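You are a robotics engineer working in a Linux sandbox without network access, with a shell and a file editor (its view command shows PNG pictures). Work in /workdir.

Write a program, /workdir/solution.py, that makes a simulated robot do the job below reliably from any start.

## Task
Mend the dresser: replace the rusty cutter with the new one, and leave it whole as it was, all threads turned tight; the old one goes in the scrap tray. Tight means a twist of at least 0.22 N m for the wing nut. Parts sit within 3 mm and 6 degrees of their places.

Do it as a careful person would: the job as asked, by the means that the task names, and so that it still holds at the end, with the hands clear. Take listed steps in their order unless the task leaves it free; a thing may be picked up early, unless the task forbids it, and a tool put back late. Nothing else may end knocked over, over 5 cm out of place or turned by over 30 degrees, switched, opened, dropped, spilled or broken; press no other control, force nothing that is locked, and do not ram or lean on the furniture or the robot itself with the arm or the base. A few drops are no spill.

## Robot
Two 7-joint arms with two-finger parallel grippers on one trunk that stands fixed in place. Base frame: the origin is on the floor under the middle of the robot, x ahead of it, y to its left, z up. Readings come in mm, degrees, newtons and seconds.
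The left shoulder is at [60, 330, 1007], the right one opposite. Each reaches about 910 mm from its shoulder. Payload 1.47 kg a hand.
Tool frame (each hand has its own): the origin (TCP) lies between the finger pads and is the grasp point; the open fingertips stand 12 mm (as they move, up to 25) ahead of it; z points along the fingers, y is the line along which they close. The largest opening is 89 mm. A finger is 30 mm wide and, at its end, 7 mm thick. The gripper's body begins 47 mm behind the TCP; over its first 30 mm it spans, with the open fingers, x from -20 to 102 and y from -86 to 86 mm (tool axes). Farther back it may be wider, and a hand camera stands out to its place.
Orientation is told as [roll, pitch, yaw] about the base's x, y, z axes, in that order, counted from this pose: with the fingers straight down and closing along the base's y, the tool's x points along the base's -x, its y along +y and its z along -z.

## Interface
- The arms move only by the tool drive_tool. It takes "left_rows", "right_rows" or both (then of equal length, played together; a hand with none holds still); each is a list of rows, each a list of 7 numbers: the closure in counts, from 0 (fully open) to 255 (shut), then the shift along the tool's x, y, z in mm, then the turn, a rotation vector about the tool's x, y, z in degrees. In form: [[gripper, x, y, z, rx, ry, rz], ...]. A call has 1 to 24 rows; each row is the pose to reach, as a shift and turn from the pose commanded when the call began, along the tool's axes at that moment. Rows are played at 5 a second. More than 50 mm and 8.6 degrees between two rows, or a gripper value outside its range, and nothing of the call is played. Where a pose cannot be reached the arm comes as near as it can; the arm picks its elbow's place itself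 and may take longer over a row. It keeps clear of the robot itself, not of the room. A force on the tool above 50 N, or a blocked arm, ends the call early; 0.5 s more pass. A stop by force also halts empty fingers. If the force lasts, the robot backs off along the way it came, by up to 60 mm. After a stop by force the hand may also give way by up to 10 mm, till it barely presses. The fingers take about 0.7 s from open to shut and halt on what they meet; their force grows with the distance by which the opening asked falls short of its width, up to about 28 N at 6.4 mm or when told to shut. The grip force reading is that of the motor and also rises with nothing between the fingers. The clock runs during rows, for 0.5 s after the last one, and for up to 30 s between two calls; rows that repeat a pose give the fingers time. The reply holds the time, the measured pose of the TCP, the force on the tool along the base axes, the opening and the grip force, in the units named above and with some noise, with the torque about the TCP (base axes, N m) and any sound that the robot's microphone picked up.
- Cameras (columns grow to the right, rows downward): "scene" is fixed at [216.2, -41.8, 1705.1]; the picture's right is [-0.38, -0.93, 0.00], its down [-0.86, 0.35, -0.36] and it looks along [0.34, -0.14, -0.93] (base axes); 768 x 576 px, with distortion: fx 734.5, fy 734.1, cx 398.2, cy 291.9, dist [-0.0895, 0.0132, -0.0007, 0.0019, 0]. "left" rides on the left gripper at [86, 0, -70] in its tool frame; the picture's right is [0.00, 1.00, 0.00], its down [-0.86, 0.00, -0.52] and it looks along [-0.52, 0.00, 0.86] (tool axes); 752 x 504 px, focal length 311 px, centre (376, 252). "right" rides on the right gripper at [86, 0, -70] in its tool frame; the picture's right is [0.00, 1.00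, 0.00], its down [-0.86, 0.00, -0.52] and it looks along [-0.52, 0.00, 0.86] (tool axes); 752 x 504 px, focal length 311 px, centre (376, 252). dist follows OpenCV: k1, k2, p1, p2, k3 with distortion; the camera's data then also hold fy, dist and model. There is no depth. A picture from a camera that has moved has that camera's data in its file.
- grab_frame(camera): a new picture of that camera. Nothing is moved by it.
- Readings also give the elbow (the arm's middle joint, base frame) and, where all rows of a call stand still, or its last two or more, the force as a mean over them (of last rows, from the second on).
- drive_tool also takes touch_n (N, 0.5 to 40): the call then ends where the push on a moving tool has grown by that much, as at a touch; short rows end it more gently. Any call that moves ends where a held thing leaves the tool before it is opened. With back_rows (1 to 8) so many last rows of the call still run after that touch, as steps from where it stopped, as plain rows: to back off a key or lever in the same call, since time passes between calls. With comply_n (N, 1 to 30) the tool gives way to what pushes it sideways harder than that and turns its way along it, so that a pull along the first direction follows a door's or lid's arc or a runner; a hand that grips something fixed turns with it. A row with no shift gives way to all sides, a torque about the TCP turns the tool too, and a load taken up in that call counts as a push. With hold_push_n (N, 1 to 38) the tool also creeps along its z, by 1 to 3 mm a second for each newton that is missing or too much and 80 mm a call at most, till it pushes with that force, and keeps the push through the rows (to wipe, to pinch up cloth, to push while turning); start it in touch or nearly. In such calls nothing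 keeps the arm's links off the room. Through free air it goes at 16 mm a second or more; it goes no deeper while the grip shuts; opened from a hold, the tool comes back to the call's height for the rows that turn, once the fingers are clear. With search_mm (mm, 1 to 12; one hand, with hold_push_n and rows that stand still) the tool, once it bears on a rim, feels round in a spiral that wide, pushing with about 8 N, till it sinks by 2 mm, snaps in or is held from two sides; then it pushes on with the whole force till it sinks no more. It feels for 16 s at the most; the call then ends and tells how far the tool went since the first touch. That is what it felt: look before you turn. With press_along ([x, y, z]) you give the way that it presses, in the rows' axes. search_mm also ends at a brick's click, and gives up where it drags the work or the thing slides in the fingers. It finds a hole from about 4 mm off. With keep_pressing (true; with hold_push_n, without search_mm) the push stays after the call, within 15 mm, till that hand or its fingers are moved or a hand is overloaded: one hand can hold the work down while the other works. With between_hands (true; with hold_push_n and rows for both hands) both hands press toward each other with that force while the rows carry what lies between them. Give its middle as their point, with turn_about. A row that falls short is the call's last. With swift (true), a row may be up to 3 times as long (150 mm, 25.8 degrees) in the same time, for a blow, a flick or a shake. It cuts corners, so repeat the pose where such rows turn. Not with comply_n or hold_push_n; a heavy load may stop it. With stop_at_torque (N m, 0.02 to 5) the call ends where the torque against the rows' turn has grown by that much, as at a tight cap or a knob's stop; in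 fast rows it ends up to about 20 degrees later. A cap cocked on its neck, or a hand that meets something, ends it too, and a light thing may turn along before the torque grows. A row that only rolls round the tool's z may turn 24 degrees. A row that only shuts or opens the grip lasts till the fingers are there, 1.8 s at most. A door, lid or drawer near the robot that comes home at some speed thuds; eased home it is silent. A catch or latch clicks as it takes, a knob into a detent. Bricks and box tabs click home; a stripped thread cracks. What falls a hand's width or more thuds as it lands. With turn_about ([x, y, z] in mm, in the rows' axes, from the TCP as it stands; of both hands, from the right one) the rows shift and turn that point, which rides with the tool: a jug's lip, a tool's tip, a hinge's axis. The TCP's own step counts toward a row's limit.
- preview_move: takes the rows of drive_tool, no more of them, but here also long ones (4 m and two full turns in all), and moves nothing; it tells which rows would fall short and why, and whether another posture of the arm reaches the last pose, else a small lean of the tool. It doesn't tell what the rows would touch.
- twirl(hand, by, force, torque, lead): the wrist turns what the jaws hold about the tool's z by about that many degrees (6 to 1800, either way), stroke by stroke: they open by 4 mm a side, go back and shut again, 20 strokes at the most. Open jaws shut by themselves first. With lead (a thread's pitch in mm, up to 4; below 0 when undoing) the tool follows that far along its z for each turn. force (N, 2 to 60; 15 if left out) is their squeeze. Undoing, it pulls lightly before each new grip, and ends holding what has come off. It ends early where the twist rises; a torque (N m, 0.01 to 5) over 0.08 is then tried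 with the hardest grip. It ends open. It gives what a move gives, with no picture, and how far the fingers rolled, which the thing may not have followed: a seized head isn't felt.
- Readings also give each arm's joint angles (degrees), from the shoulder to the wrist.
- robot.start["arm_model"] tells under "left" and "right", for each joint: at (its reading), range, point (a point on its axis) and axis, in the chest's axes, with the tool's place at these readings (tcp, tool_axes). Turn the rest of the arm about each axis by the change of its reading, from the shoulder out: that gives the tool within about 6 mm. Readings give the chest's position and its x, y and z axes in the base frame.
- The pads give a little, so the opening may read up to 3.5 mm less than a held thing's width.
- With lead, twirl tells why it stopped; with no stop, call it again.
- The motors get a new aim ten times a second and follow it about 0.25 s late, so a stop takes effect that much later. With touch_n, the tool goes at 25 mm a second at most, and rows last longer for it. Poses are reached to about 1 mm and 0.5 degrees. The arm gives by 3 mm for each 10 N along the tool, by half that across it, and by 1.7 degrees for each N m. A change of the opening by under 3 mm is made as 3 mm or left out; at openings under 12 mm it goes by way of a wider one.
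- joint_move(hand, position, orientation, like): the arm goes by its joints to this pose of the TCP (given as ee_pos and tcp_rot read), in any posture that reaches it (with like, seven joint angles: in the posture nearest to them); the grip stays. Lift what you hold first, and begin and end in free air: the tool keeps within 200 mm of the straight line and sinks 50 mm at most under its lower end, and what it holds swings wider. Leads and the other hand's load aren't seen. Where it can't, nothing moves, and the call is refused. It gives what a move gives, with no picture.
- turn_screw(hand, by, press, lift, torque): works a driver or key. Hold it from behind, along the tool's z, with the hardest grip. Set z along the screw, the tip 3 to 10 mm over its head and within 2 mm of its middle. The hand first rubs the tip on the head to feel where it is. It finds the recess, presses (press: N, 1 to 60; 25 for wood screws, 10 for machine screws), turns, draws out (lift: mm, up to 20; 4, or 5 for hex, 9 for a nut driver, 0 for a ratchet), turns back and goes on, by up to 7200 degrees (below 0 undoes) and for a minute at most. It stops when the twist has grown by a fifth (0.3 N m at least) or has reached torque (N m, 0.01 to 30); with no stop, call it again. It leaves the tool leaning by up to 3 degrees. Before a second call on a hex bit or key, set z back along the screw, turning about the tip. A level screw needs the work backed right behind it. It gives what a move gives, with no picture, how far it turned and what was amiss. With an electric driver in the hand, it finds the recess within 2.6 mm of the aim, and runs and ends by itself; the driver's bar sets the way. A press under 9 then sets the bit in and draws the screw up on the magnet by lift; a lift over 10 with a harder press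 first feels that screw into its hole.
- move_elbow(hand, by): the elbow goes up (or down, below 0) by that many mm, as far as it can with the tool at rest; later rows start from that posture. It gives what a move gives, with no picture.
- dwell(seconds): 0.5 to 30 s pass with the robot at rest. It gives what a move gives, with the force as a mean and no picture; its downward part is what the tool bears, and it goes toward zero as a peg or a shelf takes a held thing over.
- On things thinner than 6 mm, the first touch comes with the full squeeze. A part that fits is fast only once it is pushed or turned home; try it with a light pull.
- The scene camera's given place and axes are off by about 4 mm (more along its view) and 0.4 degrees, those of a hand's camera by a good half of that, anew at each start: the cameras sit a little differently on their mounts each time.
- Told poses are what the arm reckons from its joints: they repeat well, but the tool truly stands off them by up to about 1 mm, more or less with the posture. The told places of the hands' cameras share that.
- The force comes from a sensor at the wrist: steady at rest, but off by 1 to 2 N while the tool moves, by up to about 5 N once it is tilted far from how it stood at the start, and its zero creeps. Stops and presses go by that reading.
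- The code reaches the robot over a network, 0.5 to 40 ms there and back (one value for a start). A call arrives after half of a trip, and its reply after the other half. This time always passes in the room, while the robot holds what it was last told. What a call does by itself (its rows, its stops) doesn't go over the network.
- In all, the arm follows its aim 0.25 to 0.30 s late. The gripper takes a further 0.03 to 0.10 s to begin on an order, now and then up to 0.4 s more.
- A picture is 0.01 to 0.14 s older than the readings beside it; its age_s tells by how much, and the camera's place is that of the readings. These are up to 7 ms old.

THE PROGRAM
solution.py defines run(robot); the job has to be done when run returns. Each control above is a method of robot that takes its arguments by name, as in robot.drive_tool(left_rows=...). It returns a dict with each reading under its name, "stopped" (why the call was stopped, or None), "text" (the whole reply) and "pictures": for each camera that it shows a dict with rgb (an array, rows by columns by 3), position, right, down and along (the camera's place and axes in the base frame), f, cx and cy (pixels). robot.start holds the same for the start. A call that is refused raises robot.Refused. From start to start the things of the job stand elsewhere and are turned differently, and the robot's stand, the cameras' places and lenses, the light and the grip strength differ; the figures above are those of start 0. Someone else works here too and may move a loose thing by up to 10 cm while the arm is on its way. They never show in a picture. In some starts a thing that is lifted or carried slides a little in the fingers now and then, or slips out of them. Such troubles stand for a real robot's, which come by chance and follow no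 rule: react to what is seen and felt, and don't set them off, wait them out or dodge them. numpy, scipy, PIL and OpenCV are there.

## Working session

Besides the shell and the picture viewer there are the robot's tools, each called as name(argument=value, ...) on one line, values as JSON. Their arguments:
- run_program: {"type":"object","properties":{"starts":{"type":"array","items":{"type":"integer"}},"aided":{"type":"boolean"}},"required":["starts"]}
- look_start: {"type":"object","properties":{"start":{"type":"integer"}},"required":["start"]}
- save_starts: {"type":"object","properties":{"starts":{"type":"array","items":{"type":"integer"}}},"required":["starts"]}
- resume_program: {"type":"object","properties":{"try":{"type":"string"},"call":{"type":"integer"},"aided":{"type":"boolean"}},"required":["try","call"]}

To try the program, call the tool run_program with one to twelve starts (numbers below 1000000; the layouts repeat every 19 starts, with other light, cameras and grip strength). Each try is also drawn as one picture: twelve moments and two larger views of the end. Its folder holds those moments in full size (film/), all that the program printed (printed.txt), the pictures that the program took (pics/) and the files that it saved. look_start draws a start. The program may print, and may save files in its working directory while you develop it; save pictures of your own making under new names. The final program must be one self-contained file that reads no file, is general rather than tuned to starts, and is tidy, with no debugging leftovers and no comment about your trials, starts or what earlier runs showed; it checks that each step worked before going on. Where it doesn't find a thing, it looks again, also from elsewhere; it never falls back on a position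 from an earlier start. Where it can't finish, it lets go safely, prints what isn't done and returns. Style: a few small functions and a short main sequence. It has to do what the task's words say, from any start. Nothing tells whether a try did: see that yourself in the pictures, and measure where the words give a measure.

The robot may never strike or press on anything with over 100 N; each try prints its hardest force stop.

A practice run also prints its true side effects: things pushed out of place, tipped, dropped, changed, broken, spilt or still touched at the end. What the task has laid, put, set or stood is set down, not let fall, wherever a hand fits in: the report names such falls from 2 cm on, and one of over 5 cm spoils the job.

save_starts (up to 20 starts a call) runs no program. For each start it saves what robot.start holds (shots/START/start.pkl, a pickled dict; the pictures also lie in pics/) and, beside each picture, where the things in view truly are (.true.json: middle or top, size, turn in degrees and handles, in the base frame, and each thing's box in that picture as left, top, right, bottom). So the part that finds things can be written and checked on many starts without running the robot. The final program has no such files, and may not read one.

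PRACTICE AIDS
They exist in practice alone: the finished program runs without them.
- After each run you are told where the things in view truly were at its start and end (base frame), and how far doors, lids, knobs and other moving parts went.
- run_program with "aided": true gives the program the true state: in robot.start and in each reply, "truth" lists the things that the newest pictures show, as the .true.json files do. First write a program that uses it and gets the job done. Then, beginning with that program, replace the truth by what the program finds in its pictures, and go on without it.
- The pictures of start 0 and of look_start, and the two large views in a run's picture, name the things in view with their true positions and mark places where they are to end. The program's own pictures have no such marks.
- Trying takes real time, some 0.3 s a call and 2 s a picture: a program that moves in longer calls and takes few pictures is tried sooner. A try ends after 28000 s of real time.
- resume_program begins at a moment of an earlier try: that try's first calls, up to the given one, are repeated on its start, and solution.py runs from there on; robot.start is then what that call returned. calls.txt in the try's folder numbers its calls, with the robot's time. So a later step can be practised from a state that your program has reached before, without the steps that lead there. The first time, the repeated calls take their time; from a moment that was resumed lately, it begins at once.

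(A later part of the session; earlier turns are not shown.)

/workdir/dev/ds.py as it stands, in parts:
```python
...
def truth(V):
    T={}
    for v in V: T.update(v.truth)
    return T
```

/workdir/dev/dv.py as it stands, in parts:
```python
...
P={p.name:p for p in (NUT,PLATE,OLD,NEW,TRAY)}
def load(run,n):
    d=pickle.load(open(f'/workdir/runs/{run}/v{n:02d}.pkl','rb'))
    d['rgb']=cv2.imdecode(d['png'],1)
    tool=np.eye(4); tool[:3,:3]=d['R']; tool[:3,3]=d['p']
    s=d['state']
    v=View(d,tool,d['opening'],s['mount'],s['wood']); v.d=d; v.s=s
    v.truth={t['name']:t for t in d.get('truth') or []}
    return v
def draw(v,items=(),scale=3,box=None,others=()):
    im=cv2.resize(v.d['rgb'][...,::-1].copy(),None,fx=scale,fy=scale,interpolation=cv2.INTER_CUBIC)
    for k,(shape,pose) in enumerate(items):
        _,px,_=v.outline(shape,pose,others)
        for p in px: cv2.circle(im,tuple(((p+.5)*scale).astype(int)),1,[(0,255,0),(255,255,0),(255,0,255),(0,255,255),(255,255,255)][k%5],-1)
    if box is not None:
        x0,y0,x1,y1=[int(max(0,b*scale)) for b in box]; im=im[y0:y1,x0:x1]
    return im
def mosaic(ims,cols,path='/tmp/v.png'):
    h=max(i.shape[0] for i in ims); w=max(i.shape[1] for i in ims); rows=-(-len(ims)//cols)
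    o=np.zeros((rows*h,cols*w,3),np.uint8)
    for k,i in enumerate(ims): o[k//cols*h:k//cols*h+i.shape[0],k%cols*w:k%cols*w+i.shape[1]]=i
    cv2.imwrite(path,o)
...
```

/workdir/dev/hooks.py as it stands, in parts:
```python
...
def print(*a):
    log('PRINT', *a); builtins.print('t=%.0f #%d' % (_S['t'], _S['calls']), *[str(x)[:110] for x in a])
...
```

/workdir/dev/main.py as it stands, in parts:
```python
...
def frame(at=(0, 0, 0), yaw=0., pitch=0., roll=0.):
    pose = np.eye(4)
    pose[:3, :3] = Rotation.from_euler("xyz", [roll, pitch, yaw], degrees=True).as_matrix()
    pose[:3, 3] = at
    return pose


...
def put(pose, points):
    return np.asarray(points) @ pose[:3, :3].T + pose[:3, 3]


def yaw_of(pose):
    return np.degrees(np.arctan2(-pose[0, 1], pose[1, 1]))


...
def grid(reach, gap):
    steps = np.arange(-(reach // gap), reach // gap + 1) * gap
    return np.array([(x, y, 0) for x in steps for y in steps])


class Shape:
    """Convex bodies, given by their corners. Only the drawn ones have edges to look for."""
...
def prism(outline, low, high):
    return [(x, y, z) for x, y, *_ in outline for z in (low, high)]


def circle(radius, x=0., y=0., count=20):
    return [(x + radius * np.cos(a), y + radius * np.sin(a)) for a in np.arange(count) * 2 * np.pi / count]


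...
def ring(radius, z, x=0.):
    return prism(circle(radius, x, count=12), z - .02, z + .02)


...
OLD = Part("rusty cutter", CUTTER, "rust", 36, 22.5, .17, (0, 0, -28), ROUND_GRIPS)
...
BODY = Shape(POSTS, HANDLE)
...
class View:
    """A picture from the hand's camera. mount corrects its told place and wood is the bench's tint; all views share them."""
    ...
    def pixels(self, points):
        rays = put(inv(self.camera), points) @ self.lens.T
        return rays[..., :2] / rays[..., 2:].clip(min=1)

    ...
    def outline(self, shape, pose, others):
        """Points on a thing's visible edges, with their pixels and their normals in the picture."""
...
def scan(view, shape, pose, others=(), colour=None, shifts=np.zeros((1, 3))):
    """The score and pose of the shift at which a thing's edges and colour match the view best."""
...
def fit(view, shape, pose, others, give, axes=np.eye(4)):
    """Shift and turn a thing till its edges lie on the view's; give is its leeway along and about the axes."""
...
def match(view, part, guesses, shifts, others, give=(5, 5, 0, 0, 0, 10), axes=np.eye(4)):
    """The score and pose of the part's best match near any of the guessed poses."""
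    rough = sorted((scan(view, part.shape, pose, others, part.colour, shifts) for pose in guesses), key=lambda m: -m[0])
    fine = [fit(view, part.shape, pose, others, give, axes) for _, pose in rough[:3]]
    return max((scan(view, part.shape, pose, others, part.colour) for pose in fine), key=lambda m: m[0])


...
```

```bash
cd /workdir/dev; ls ../runs/011_start9 ../runs/011_start11 | tr '\n' ' '; python3 - <<'E'
import pickle,glob,cv2,numpy as np
from dv import *
ims=[]
for r in ('011_start9','011_start11'):
    fs=sorted(glob.glob(f'/workdir/runs/{r}/*.pkl'))
    for f in fs:
        d=pickle.load(open(f,'rb'))
        if not isinstance(d,dict) or 'rgb' not in d: continue
        t={x['name']:x for x in d.get('truth') or []}
        n=t.get('wing nut')
        if n and n.get('tilt',0)>20:
            print(f[-30:],n,d['p'])
            tool=np.eye(4); tool[:3,:3]=d['R']; tool[:3,3]=d['p']
            v=View(d,tool,d['opening'],np.zeros(6),np.float32([.15,-.2])); v.d=d
            c=v.pixels(np.array(n['centre'])); ims.append(draw(v,[],3,(c[0]-70,c[1]-60,c[0]+70,c[1]+60)))
mosaic([i for i in ims if i.size][:8],4)
E
```

```text
../runs/011_start11: 01_surveyA.pkl 02_head0.pkl 03_head90.pkl 04_head180.pkl 05_head270.pkl 06_surveyB.pkl 07_surveyC.pkl 08_nut_held.pkl 09_plate_on.pkl 10_plate_held.pkl 11_plate_held.pkl 12_plate_held.pkl 13_plate_set.pkl 14_old_on.pkl 15_old_held.pkl 16_old_held.pkl 17_old_over.pkl 18_old_near.pkl 19_old_over.pkl 20_old_near.pkl 21_old_held.pkl 22_old_over.pkl 23_old_near.pkl 24_old_held.pkl 25_old_over.pkl 26_old_near.pkl 27_old_held.pkl 28_bare.pkl 29_new_over.pkl 30_new_near.pkl 31_new_held.pkl 32_new_over.pkl 33_new_near.pkl 34_new_held.pkl 35_new_held.pkl 36_new_held.pkl 37_new_aim.pkl 38_new_fit.pkl 39_new_done.pkl 40_plate_over.pkl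 41_plate_near.pkl 42_plate_held.pkl 43_plate_held.pkl 44_plate_held.pkl 45_plate_aim.pkl 46_plate_fit.pkl 47_plate_done.pkl 48_nut_lying.pkl calls.txt film film.png log.txt pics printed.txt solution.py  ../runs/011_start9: 01_surveyA.pkl 02_head0.pkl 03_head90.pkl 04_head180.pkl 05_head270.pkl 06_surveyB.pkl 07_surveyC.pkl 08_nut_held.pkl 09_plate_on.pkl 10_plate_held.pkl 11_plate_held.pkl 12_plate_held.pkl 13_plate_set.pkl 14_old_on.pkl 15_old_held.pkl 16_old_held.pkl 17_old_over.pkl 18_old_near.pkl 19_old_held.pkl 20_old_over.pkl 21_old_near.pkl 22_old_held.pkl 23_old_held.pkl 24_old_held.pkl 25_old_over.pkl 26_old_near.pkl 27_old_over.pkl 28_old_near.pkl 29_old_held.pkl 30_old_over.pkl 31_old_near.pkl 32_old_held.pkl 33_old_over.pkl 34_old_near.pkl 35_old_held.pkl 36_bare.pkl 37_new_over.pkl 38_new_near.pkl 39_new_held.pkl 40_new_over.pkl 41_new_near.pkl 42_new_held.pkl 43_new_over.pkl 44_new_near.pkl 45_new_held.pkl 46_new_over.pkl 47_new_near.pkl 48_new_held.pkl calls.txt film film.png log.txt pics printed.txt solution.py uns/011_start9/09_plate_on.pkl {'name': 'wing nut', 'centre': [478.0, -249.0, 767.0], 'size': [42.0, 17.0, 21.0], 'yaw': -60.0, 'tilt': 121, 'foot_top_z': [755.0, 780.0]} [ 560.7 -227.9  883.9]
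s/011_start9/10_plate_held.pkl {'name': 'wing nut', 'centre': [478.0, -249.0, 767.0], 'size': [42.0, 17.0, 21.0], 'yaw': -60.0, 'tilt': 121, 'foot_top_z': [755.0, 780.0]} [ 560.4 -228.5  849.5]
s/011_start9/11_plate_held.pkl {'name': 'wing nut', 'centre': [478.0, -249.0, 767.0], 'size': [42.0, 17.0, 21.0], 'yaw': -60.0, 'tilt': 121, 'foot_top_z': [755.0, 780.0]} [ 560.2 -229.2  879.6]
s/011_start9/12_plate_held.pkl {'name': 'wing nut', 'centre': [478.0, -249.0, 767.0], 'size': [42.0, 17.0, 21.0], 'yaw': -60.0, 'tilt': 121, 'foot_top_z': [755.0, 780.0]} [ 470.  -147.4  815.6]
ns/011_start9/13_plate_set.pkl {'name': 'wing nut', 'centre': [478.0, -249.0, 767.0], 'size': [42.0, 17.0, 21.0], 'yaw': -60.0, 'tilt': 121, 'foot_top_z': [755.0, 780.0]} [ 469.9 -147.9  820.1]
/runs/011_start9/14_old_on.pkl {'name': 'wing nut', 'centre': [478.0, -249.0, 767.0], 'size': [42.0, 17.0, 21.0], 'yaw': -60.0, 'tilt': 121, 'foot_top_z': [755.0, 780.0]} [ 560.6 -233.4  884.9]
uns/011_start9/15_old_held.pkl {'name': 'wing nut', 'centre': [478.0, -249.0, 767.0], 'size': [42.0, 17.0, 21.0], 'yaw': -60.0, 'tilt': 121, 'foot_top_z': [755.0, 780.0]} [ 559.8 -221.3  832.1]
uns/011_start9/16_old_held.pkl {'name': 'wing nut', 'centre': [478.0, -249.0, 767.0], 'size': [42.0, 17.0, 21.0], 'yaw': -60.0, 'tilt': 121, 'foot_top_z': [755.0, 780.0]} [ 560.1 -221.3  832.5]
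uns/011_start9/17_old_over.pkl {'name': 'wing nut', 'centre': [478.0, -249.0, 767.0], 'size': [42.0, 17.0, 21.0], 'yaw': -60.0, 'tilt': 121, 'foot_top_z': [755.0, 780.0]} [ 560.  -230.7  886.5]
uns/011_start9/18_old_near.pkl {'name': 'wing nut', 'centre': [478.0, -249.0, 767.0], 'size': [42.0, 17.0, 21.0], 'yaw': -60.0, 'tilt': 121, 'foot_top_z': [755.0, 780.0]} [ 559.4 -234.   826.7]
uns/011_start9/19_old_held.pkl {'name': 'wing nut', 'centre': [478.0, -249.0, 767.0], 'size': [42.0, 17.0, 21.0], 'yaw': -60.0, 'tilt': 121, 'foot_top_z': [755.0, 780.0]} [ 560.1 -216.9  828.8]
uns/011_start9/20_old_over.pkl {'name': 'wing nut', 'centre': [478.0, -249.0, 767.0], 'size': [42.0, 17.0, 21.0], 'yaw': -60.0, 'tilt': 121, 'foot_top_z': [755.0, 780.0]} [ 557.8 -231.1  894. ]
uns/011_start9/21_old_near.pkl {'name': 'wing nut', 'centre': [478.0, -249.0, 767.0], 'size': [42.0, 17.0, 21.0], 'yaw': -60.0, 'tilt': 121, 'foot_top_z': [755.0, 780.0]} [ 557.8 -233.8  831.7]
uns/011_start9/22_old_held.pkl {'name': 'wing nut', 'centre': [478.0, -249.0, 767.0], 'size': [42.0, 17.0, 21.0], 'yaw': -60.0, 'tilt': 121, 'foot_top_z': [755.0, 780.0]} [ 559.2 -231.9  833.4]
uns/011_start9/23_old_held.pkl {'name': 'wing nut', 'centre': [478.0, -249.0, 767.0], 'size': [42.0, 17.0, 21.0], 'yaw': -60.0, 'tilt': 121, 'foot_top_z': [755.0, 780.0]} [ 558.  -236.5  893.2]
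uns/011_start9/24_old_held.pkl {'name': 'wing nut', 'centre': [478.0, -249.0, 767.0], 'size': [42.0, 17.0, 21.0], 'yaw': -60.0, 'tilt': 121, 'foot_top_z': [755.0, 780.0]} [ 558.  -236.5  893.2]
uns/011_start9/25_old_over.pkl {'name': 'wing nut', 'centre': [478.0, -249.0, 767.0], 'size': [42.0, 17.0, 21.0], 'yaw': -60.0, 'tilt': 121, 'foot_top_z': [755.0, 780.0]} [ 559.4 -252.3  886.2]
uns/011_start9/26_old_near.pkl {'name': 'wing nut', 'centre': [478.0, -249.0, 767.0], 'size': [42.0, 17.0, 21.0], 'yaw': -60.0, 'tilt': 121, 'foot_top_z': [755.0, 780.0]} [ 557.6 -247.2  861.9]
uns/011_start9/27_old_over.pkl {'name': 'wing nut', 'centre': [478.0, -249.0, 767.0], 'size': [42.0, 17.0, 21.0], 'yaw': -60.0, 'tilt': 121, 'foot_top_z': [755.0, 780.0]} [ 561.3 -262.4  884.6]
uns/011_start9/28_old_near.pkl {'name': 'wing nut', 'centre': [478.0, -249.0, 767.0], 'size': [42.0, 17.0, 21.0], 'yaw': -60.0, 'tilt': 121, 'foot_top_z': [755.0, 780.0]} [ 560.5 -259.6  880.1]
uns/011_start9/29_old_held.pkl {'name': 'wing nut', 'centre': [478.0, -249.0, 767.0], 'size': [42.0, 17.0, 21.0], 'yaw': -60.0, 'tilt': 121, 'foot_top_z': [755.0, 780.0]} [ 561.3 -261.3  867.6]
uns/011_start9/30_old_over.pkl {'name': 'wing nut', 'centre': [478.0, -249.0, 767.0], 'size': [42.0, 17.0, 21.0], 'yaw': -60.0, 'tilt': 121, 'foot_top_z': [755.0, 780.0]} [ 562.6 -276.3  874.8]
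uns/011_start9/31_old_near.pkl {'name': 'wing nut', 'centre': [478.0, -249.0, 767.0], 'size': [42.0, 17.0, 21.0], 'yaw': -60.0, 'tilt': 121, 'foot_top_z': [755.0, 780.0]} [ 561.6 -273.5  869.6]
uns/011_start9/32_old_held.pkl {'name': 'wing nut', 'centre': [478.0, -249.0, 767.0], 'size': [42.0, 17.0, 21.0], 'yaw': -60.0, 'tilt': 121, 'foot_top_z': [755.0, 780.0]} [ 560.1 -272.7  855.8]
uns/011_start9/33_old_over.pkl {'name': 'wing nut', 'centre': [478.0, -249.0, 767.0], 'size': [42.0, 17.0, 21.0], 'yaw': -60.0, 'tilt': 121, 'foot_top_z': [755.0, 780.0]} [ 563.2 -282.7  865.6]
uns/011_start9/34_old_near.pkl {'name': 'wing nut', 'centre': [478.0, -249.0, 767.0], 'size': [42.0, 17.0, 21.0], 'yaw': -60.0, 'tilt': 121, 'foot_top_z': [755.0, 780.0]} [ 561.9 -285.2  854.8]
uns/011_start9/35_old_held.pkl {'name': 'wing nut', 'centre': [478.0, -249.0, 767.0], 'size': [42.0, 17.0, 21.0], 'yaw': -60.0, 'tilt': 121, 'foot_top_z': [755.0, 780.0]} [ 559.2 -283.   836.3]
ir/runs/011_start9/36_bare.pkl {'name': 'wing nut', 'centre': [478.0, -249.0, 767.0], 'size': [42.0, 17.0, 21.0], 'yaw': -60.0, 'tilt': 121, 'foot_top_z': [755.0, 780.0]} [ 553.7 -237.5  871.3]
uns/011_start9/37_new_over.pkl {'name': 'wing nut', 'centre': [478.0, -249.0, 767.0], 'size': [42.0, 17.0, 21.0], 'yaw': -60.0, 'tilt': 121, 'foot_top_z': [755.0, 780.0]} [ 536.4 -250.9  875.8]
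uns/011_start9/38_new_near.pkl {'name': 'wing nut', 'centre': [478.0, -249.0, 767.0], 'size': [42.0, 17.0, 21.0], 'yaw': -60.0, 'tilt': 121, 'foot_top_z': [755.0, 780.0]} [ 528.9 -251.   870.7]
uns/011_start9/39_new_held.pkl {'name': 'wing nut', 'centre': [478.0, -249.0, 767.0], 'size': [42.0, 17.0, 21.0], 'yaw': -60.0, 'tilt': 121, 'foot_top_z': [755.0, 780.0]} [ 527.7 -252.   870.1]
uns/011_start9/40_new_over.pkl {'name': 'wing nut', 'centre': [478.0, -249.0, 767.0], 'size': [42.0, 17.0, 21.0], 'yaw': -60.0, 'tilt': 121, 'foot_top_z': [755.0, 780.0]} [ 519.6 -252.5  876.3]
uns/011_start9/41_new_near.pkl {'name': 'wing nut', 'centre': [478.0, -249.0, 767.0], 'size': [42.0, 17.0, 21.0], 'yaw': -60.0, 'tilt': 121, 'foot_top_z': [755.0, 780.0]} [ 511.2 -249.5  868.3]
uns/011_start9/42_new_held.pkl {'name': 'wing nut', 'centre': [478.0, -249.0, 767.0], 'size': [42.0, 17.0, 21.0], 'yaw': -60.0, 'tilt': 121, 'foot_top_z': [755.0, 780.0]} [ 502.9 -244.5  859.2]
uns/011_start9/43_new_over.pkl {'name': 'wing nut', 'centre': [478.0, -249.0, 767.0], 'size': [42.0, 17.0, 21.0], 'yaw': -60.0, 'tilt': 121, 'foot_top_z': [755.0, 780.0]} [ 497.6 -248.9  872.3]
uns/011_start9/44_new_near.pkl {'name': 'wing nut', 'centre': [478.0, -249.0, 767.0], 'size': [42.0, 17.0, 21.0], 'yaw': -60.0, 'tilt': 121, 'foot_top_z': [755.0, 780.0]} [ 488.8 -244.8  863.4]
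uns/011_start9/45_new_held.pkl {'name': 'wing nut', 'centre': [478.0, -249.0, 767.0], 'size': [42.0, 17.0, 21.0], 'yaw': -60.0, 'tilt': 121, 'foot_top_z': [755.0, 780.0]} [ 480.4 -240.3  853.5]
uns/011_start9/46_new_over.pkl {'name': 'wing nut', 'centre': [478.0, -249.0, 767.0], 'size': [42.0, 17.0, 21.0], 'yaw': -60.0, 'tilt': 121, 'foot_top_z': [755.0, 780.0]} [ 474.4 -245.1  868.9]
uns/011_start9/47_new_near.pkl {'name': 'wing nut', 'centre': [478.0, -249.0, 767.0], 'size': [42.0, 17.0, 21.0], 'yaw': -60.0, 'tilt': 121, 'foot_top_z': [755.0, 780.0]} [ 471.8 -248.1  866.1]
uns/011_start9/48_new_held.pkl {'name': 'wing nut', 'centre': [478.0, -249.0, 767.0], 'size': [42.0, 17.0, 21.0], 'yaw': -60.0, 'tilt': 121, 'foot_top_z': [755.0, 780.0]} [ 468.9 -243.1  860.8]
ns/011_start11/31_new_held.pkl {'name': 'wing nut', 'centre': [527.0, -173.0, 768.0], 'size': [42.0, 17.0, 21.0], 'yaw': -174.0, 'tilt': 109, 'foot_top_z': [756.0, 780.0]} [ 525.6 -110.3  808.1]
ns/011_start11/32_new_over.pkl {'name': 'wing nut', 'centre': [527.0, -176.0, 767.0], 'size': [42.0, 17.0, 21.0], 'yaw': -176.0, 'tilt': 121, 'foot_top_z': [755.0, 780.0]} [ 530.1 -102.   890.8]
ns/011_start11/33_new_near.pkl {'name': 'wing nut', 'centre': [527.0, -176.0, 767.0], 'size': [42.0, 17.0, 21.0], 'yaw': -176.0, 'tilt': 121, 'foot_top_z': [755.0, 780.0]} [ 531.9 -106.   828.9]
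ns/011_start11/34_new_held.pkl {'name': 'wing nut', 'centre': [527.0, -176.0, 767.0], 'size': [42.0, 17.0, 21.0], 'yaw': -176.0, 'tilt': 121, 'foot_top_z': [755.0, 780.0]} [ 532.3 -108.8  792.1]
ns/011_start11/35_new_held.pkl {'name': 'wing nut', 'centre': [527.0, -176.0, 767.0], 'size': [42.0, 17.0, 21.0], 'yaw': -176.0, 'tilt': 121, 'foot_top_z': [755.0, 780.0]} [ 532.5 -110.9  886.9]
ns/011_start11/36_new_held.pkl {'name': 'wing nut', 'centre': [527.0, -176.0, 767.0], 'size': [42.0, 17.0, 21.0], 'yaw': -176.0, 'tilt': 121, 'foot_top_z': [755.0, 780.0]} [ 610.2 -194.9  885.9]
uns/011_start11/37_new_aim.pkl {'name': 'wing nut', 'centre': [527.0, -176.0, 767.0], 'size': [42.0, 17.0, 21.0], 'yaw': -176.0, 'tilt': 121, 'foot_top_z': [755.0, 780.0]} [ 609.5 -189.5  884.9]
uns/011_start11/38_new_fit.pkl {'name': 'wing nut', 'centre': [527.0, -176.0, 767.0], 'size': [42.0, 17.0, 21.0], 'yaw': -176.0, 'tilt': 121, 'foot_top_z': [755.0, 780.0]} [ 609.7 -190.7  836. ]
ns/011_start11/39_new_done.pkl {'name': 'wing nut', 'centre': [527.0, -176.0, 767.0], 'size': [42.0, 17.0, 21.0], 'yaw': -176.0, 'tilt': 121, 'foot_top_z': [755.0, 780.0]} [ 610.  -189.8  885.1]
/011_start11/40_plate_over.pkl {'name': 'wing nut', 'centre': [527.0, -176.0, 767.0], 'size': [42.0, 17.0, 21.0], 'yaw': -176.0, 'tilt': 121, 'foot_top_z': [755.0, 780.0]} [518.4 -59.2 885.2]
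/011_start11/41_plate_near.pkl {'name': 'wing nut', 'centre': [527.0, -176.0, 767.0], 'size': [42.0, 17.0, 21.0], 'yaw': -176.0, 'tilt': 121, 'foot_top_z': [755.0, 780.0]} [517.9 -57.5 825.1]
/011_start11/42_plate_held.pkl {'name': 'wing nut', 'centre': [527.0, -176.0, 767.0], 'size': [42.0, 17.0, 21.0], 'yaw': -176.0, 'tilt': 121, 'foot_top_z': [755.0, 780.0]} [517.3 -57.5 786.3]
/011_start11/43_plate_held.pkl {'name': 'wing nut', 'centre': [527.0, -176.0, 767.0], 'size': [42.0, 17.0, 21.0], 'yaw': -176.0, 'tilt': 121, 'foot_top_z': [755.0, 780.0]} [517.8 -57.5 885.4]
/011_start11/44_plate_held.pkl {'name': 'wing nut', 'centre': [527.0, -176.0, 767.0], 'size': [42.0, 17.0, 21.0], 'yaw': -176.0, 'tilt': 121, 'foot_top_z': [755.0, 780.0]} [ 609.9 -179.4  885. ]
s/011_start11/45_plate_aim.pkl {'name': 'wing nut', 'centre': [527.0, -176.0, 767.0], 'size': [42.0, 17.0, 21.0], 'yaw': -176.0, 'tilt': 121, 'foot_top_z': [755.0, 780.0]} [ 609.9 -179.   877.1]
s/011_start11/46_plate_fit.pkl {'name': 'wing nut', 'centre': [527.0, -176.0, 767.0], 'size': [42.0, 17.0, 21.0], 'yaw': -176.0, 'tilt': 121, 'foot_top_z': [755.0, 780.0]} [ 609.9 -179.1  850.2]
/011_start11/47_plate_done.pkl {'name': 'wing nut', 'centre': [527.0, -176.0, 767.0], 'size': [42.0, 17.0, 21.0], 'yaw': -176.0, 'tilt': 121, 'foot_top_z': [755.0, 780.0]} [ 609.2 -178.6  885.2]
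s/011_start11/48_nut_lying.pkl {'name': 'wing nut', 'centre': [527.0, -176.0, 767.0], 'size': [42.0, 17.0, 21.0], 'yaw': -176.0, 'tilt': 121, 'foot_top_z': [755.0, 780.0]} [ 569.  -175.8  882.1]
```

View /tmp/v.png

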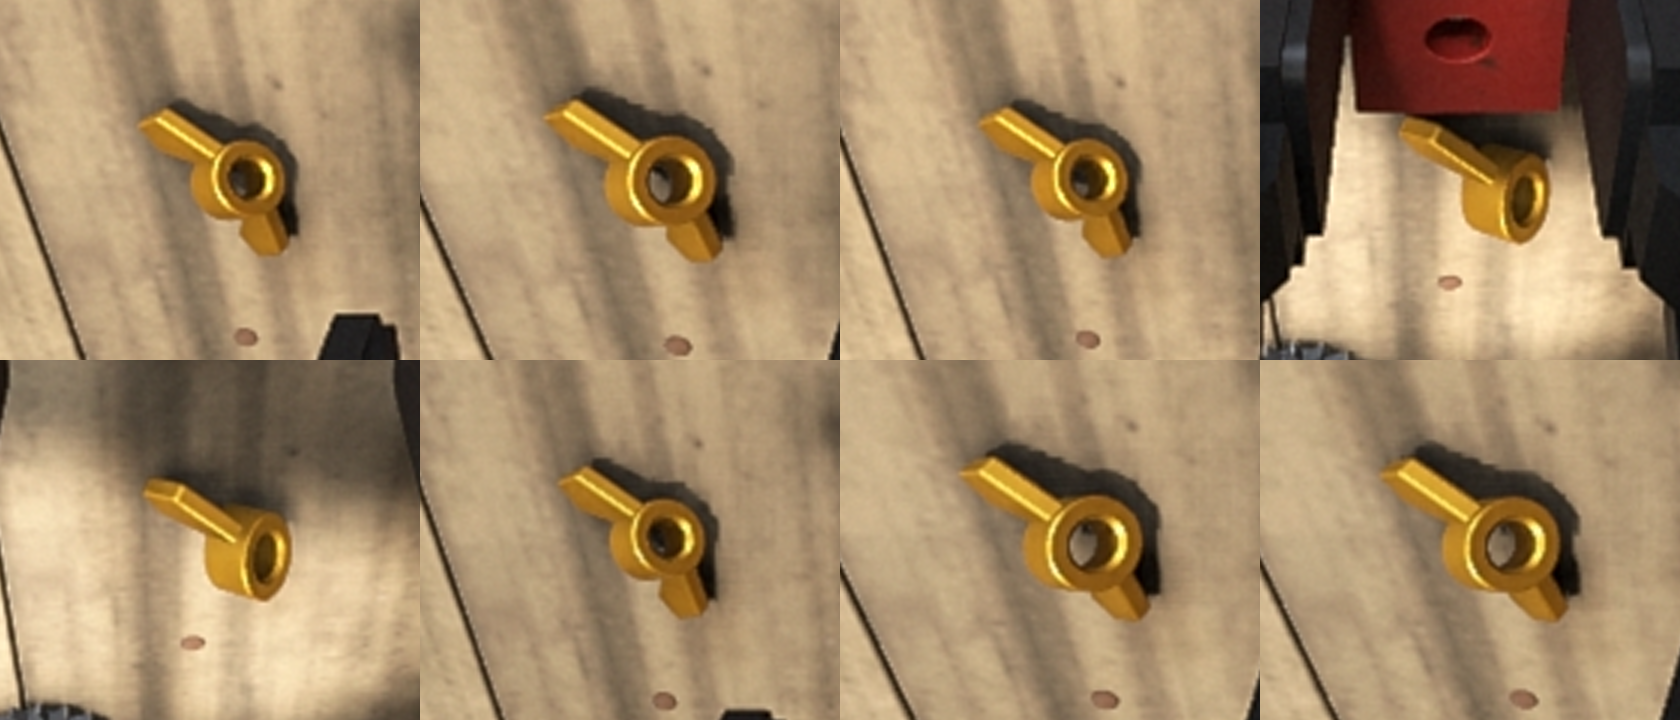

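```bash
cd /workdir/dev; cat > t20.py <<'E'
from dv import *
import re,glob
for k in [0,1,2,3,4,6,7,8,9,10,11,12]:
    run=f'015_start{k}'; L=open(f'/workdir/runs/{run}/log.txt').read().split('\n'); out=[]
    for i,l in enumerate(L):
        m=re.search(r'PIC (\d+)',l)
        if m and i+2<len(L) and ('grasp' in L[i+2] or 'seated' in L[i+2]):
            v=load(run,int(m.group(1))); s=v.s; D=s['dresser']
            oth=[(P[n].walls or P[n].shape,p) for n,p in s['at'].items() if p is not None]
            if s['held']: oth.append((P[s['held']].shape,v.tool@s['grasp'])); tag='H'+s['held'][0]
            else:
                nm=[n for n in P if n in L[i+2]][0]; oth.append((P[nm].shape,D@frame(P[nm].seat))); tag='S'+nm[0]
            p=fit(v,BODY,scan(v,BODY,D,oth,shifts=grid(3,.5))[1],oth,(2,2,0,0,0,1))
            out.append('%s(%.1f %.1f %.1f|%.2f %d)'%(tag,*(p-D)[:2,3],yaw_of(p)-yaw_of(D),scan(v,BODY,p,oth)[0],len(v.outline(BODY,p,oth)[0])))
    print(k,' '.join(out))
E
python3 t20.py; python3 - <<'E'
from dv import *
ims=[]
for k,n in ((8,9),(0,9),(3,9),(10,9)):
    v=load(f'015_start{k}',n); c=v.pixels(np.array(v.truth['rusty cutter']['centre'])); ims.append(draw(v,[],5,(c[0]-40,c[1]-40,c[0]+40,c[1]+40)))
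for k,n in ((8,8),(0,8),(3,8),(10,8)):
    v=load(f'015_start{k}',n); c=v.pixels(np.array(v.truth['rusty cutter']['centre'])); ims.append(draw(v,[],3,(c[0]-66,c[1]-66,c[0]+66,c[1]+66)))
mosaic(ims,4)
E
```

```text
0 Hn(-0.1 0.6 0.1|0.87 172) Sn(0.2 0.5 0.1|0.82 170) Hs(-0.4 1.0 -0.1|0.87 94) Ss(0.2 1.0 0.0|0.78 96) Hw(0.1 0.9 0.0|0.81 85) Sw(0.8 0.5 -1.4|0.53 90)
1 
2 Hn(-0.5 -0.1 -0.2|0.84 170) Sn(0.1 -0.3 -0.1|0.75 170) Hs(0.0 0.0 0.0|-1.00 2) Ss(-0.1 -0.7 0.0|0.69 46) Hw(-0.0 0.1 -0.1|0.74 84) Sw(1.4 -0.4 -1.5|0.41 91)
3 Hn(-0.2 2.4 -0.5|0.73 203) Hn(-0.1 2.1 0.3|0.86 173) Sn(-0.4 1.8 0.3|0.79 168) Hn(-0.1 1.9 0.1|0.90 175) Sn(-0.2 2.3 0.0|0.80 169) Hn(-0.2 2.1 0.1|0.86 174) Sn(-0.5 1.9 -0.0|0.81 169)
4 Hn(0.2 0.5 0.2|0.88 171) Sn(-0.2 0.5 0.1|0.81 170) Hs(-0.2 1.0 -0.1|0.87 94) Ss(0.0 0.8 -0.0|0.78 95) Hw(0.1 0.9 0.1|0.86 87) Sw(1.0 0.2 -1.2|0.53 91)
6 Hn(-0.2 0.7 0.2|0.84 169) Sn(0.2 0.7 0.2|0.83 167) Hs(-0.2 0.9 -0.2|0.83 94) Ss(-0.2 1.4 -0.1|0.78 96) Hw(-0.3 0.8 -0.3|0.80 83)
7 Hn(-0.1 -0.0 0.2|0.86 169) Sn(-0.1 -0.2 0.2|0.79 168) Hs(-0.2 0.4 -0.2|0.80 91) Ss(-0.4 0.7 -0.1|0.67 96) Hw(-0.4 -0.3 -0.2|0.88 57) Sw(0.5 0.3 -1.1|0.51 90)
8 Hn(-0.3 -0.5 0.1|0.90 167) Sn(-0.1 -0.6 0.2|0.80 170) Hs(-0.0 -0.1 0.0|0.89 90) Ss(-0.2 -0.3 0.1|0.76 74) Hw(-0.0 -0.3 0.1|0.71 71) Sw(0.3 -0.4 -0.7|0.57 90)
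9 Hn(-1.0 0.3 -0.0|0.87 170) Sn(-0.9 -0.1 0.0|0.77 170) Hs(-1.1 0.7 -0.2|0.86 90) Ss(-1.0 0.1 0.1|0.76 108) Hw(-1.0 0.4 -0.0|0.83 83) Sw(0.2 0.5 -0.3|0.65 110)
10 Hn(-0.0 0.3 -0.3|0.87 168) Sn(0.1 0.3 -0.2|0.81 167) Hs(-0.2 0.9 -0.2|0.81 95) Ss(-0.0 0.8 -0.1|0.79 95) Hw(-0.1 0.5 -0.1|0.84 84) Sw(1.0 0.5 -1.1|0.54 93)
11 Hn(0.4 0.1 0.0|0.85 170) Sn(0.2 0.7 -0.0|0.80 168) Hs(0.1 0.8 -0.0|0.82 90) Ss(-0.0 0.8 0.1|0.80 95) Hw(0.2 0.5 -0.1|0.83 78) Sw(1.3 0.2 -0.2|0.64 91)
12 Hn(-0.1 0.6 0.1|0.88 172) Sn(0.1 0.2 0.1|0.80 170) Hs(-0.3 0.6 -0.2|0.82 88) Ss(-0.0 0.9 0.0|0.81 94) Hw(-0.2 0.5 0.0|0.83 84) Sw(0.9 0.5 -0.3|0.61 109)
```

View /tmp/v.png

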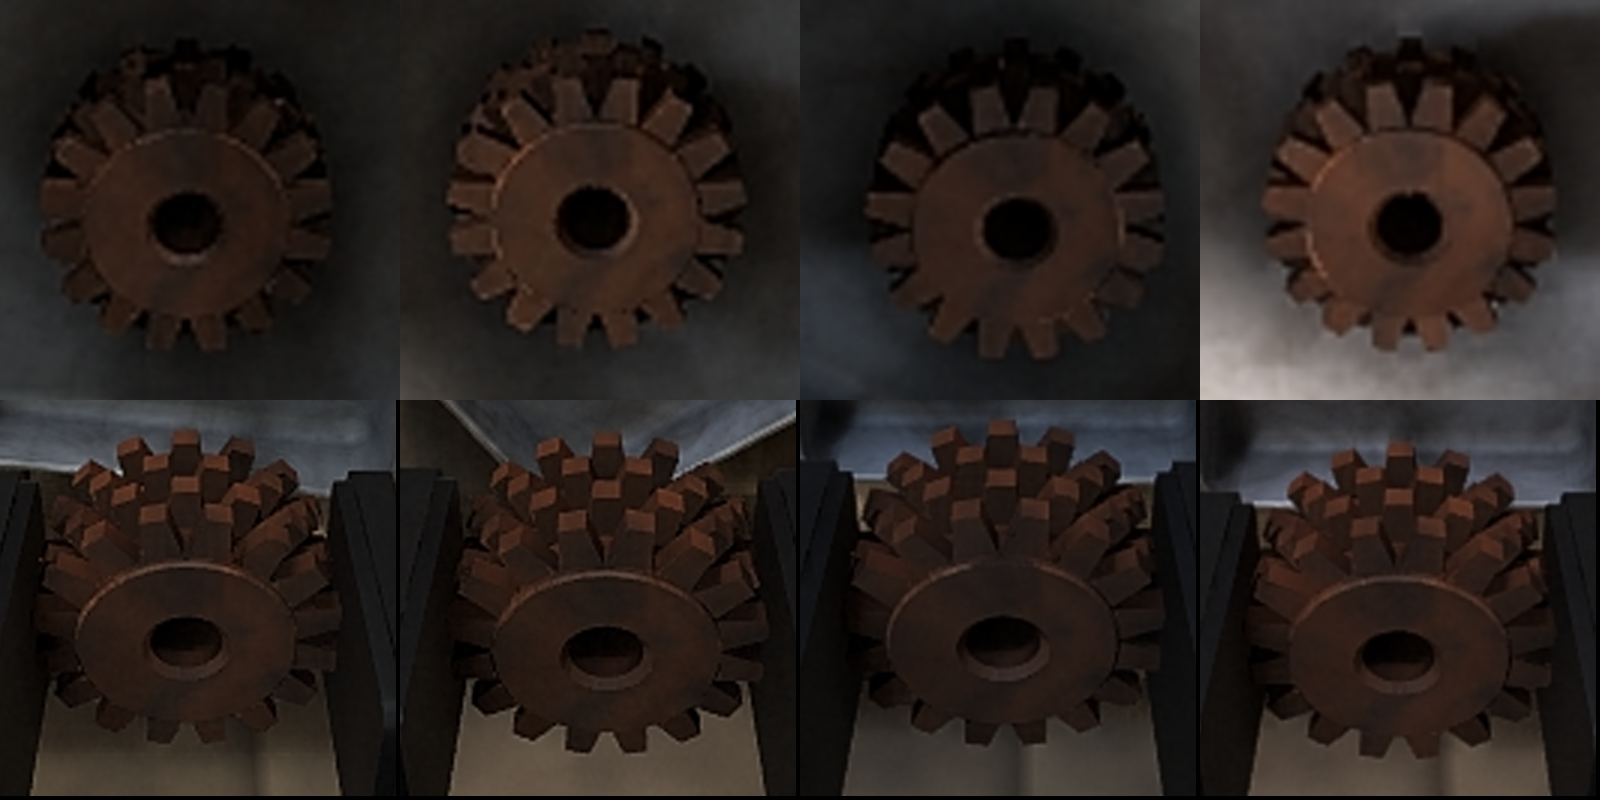

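```bash
cd /workdir/dev; cat > t21.py <<'E'
from dv import *
import dataclasses
def cutter(tip,r,base,hub):
    teeth=[prism(put(frame(yaw=22.5*n+11.25),[(13,-base,0),(13,base,0),(r,tip,0),(r,-tip,0)]),16.5,19.2) for n in range(16)]
    return Shape([prism(circle(hub),0,20),ring(4.7,20),*teeth],[prism(circle(17),1,16.5)],gap=2)
vs=[load(f'015_start{k}',n) for k,n in ((8,9),(0,9),(3,9),(10,9),(12,9),(4,9))]
for args in [(0,19.4,2.4,13.6),(1.3,19,2.4,13.6),(1.3,18.5,2.4,13.6),(1.3,19,2.4,13),(1.,19,2.4,13),(1.3,19,2.7,13),(1.5,19,2.7,13),(1.2,18.5,2.7,13),(1.2,18.5,2.7,12.6)]:
    part=dataclasses.replace(OLD,shape=cutter(*args)); out=[]
    for v in vs:
        t=v.truth['rusty cutter']; pose=frame(np.r_[t['centre'][:2],v.s['level']+4],t['yaw'])
        sc,p=match(v,part,[pose@frame(yaw=y) for y in part.turns],grid(4,.5),())
        out.append('%.2f/%.2f/%.0f'%(sc,scan(v,part.shape,p)[0],(yaw_of(p)-t['yaw']+11.25)%22.5-11.25))
    print(args,*out)
E
python3 t21.py
```

```text
(0, 19.4, 2.4, 13.6) 0.27/0.32/3 0.30/0.35/0 0.26/0.32/-3 0.35/0.40/0 0.35/0.39/1 0.25/0.30/0
(1.3, 19, 2.4, 13.6) 0.44/0.49/-1 0.48/0.53/-0 0.47/0.53/-1 0.42/0.46/0 0.44/0.48/-1 0.48/0.52/-0
(1.3, 18.5, 2.4, 13.6) 0.44/0.49/-0 0.46/0.51/-0 0.45/0.51/-1 0.42/0.47/0 0.43/0.48/0 0.45/0.49/-0
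(1.3, 19, 2.4, 13) 0.45/0.50/-1 0.45/0.50/-0 0.47/0.52/-1 0.46/0.50/-0 0.48/0.52/-0 0.41/0.46/-0
(1.0, 19, 2.4, 13) 0.44/0.48/0 0.47/0.52/-1 0.49/0.55/-1 0.45/0.49/0 0.44/0.49/0 0.41/0.46/-0
(1.3, 19, 2.7, 13) 0.42/0.47/-0 0.45/0.50/-1 0.47/0.53/-1 0.45/0.49/0 0.44/0.48/-0 0.41/0.46/-0
(1.5, 19, 2.7, 13) 0.42/0.47/0 0.41/0.46/-1 0.47/0.52/-0 0.42/0.46/0 0.42/0.46/1 0.44/0.48/-0
(1.2, 18.5, 2.7, 13) 0.40/0.45/-0 0.40/0.45/-1 0.44/0.51/-1 0.43/0.46/-1 0.40/0.45/0 0.40/0.44/-0
(1.2, 18.5, 2.7, 12.6) 0.38/0.42/-0 0.39/0.44/-1 0.44/0.49/-1 0.39/0.43/0 0.41/0.46/0 0.40/0.45/-0
```

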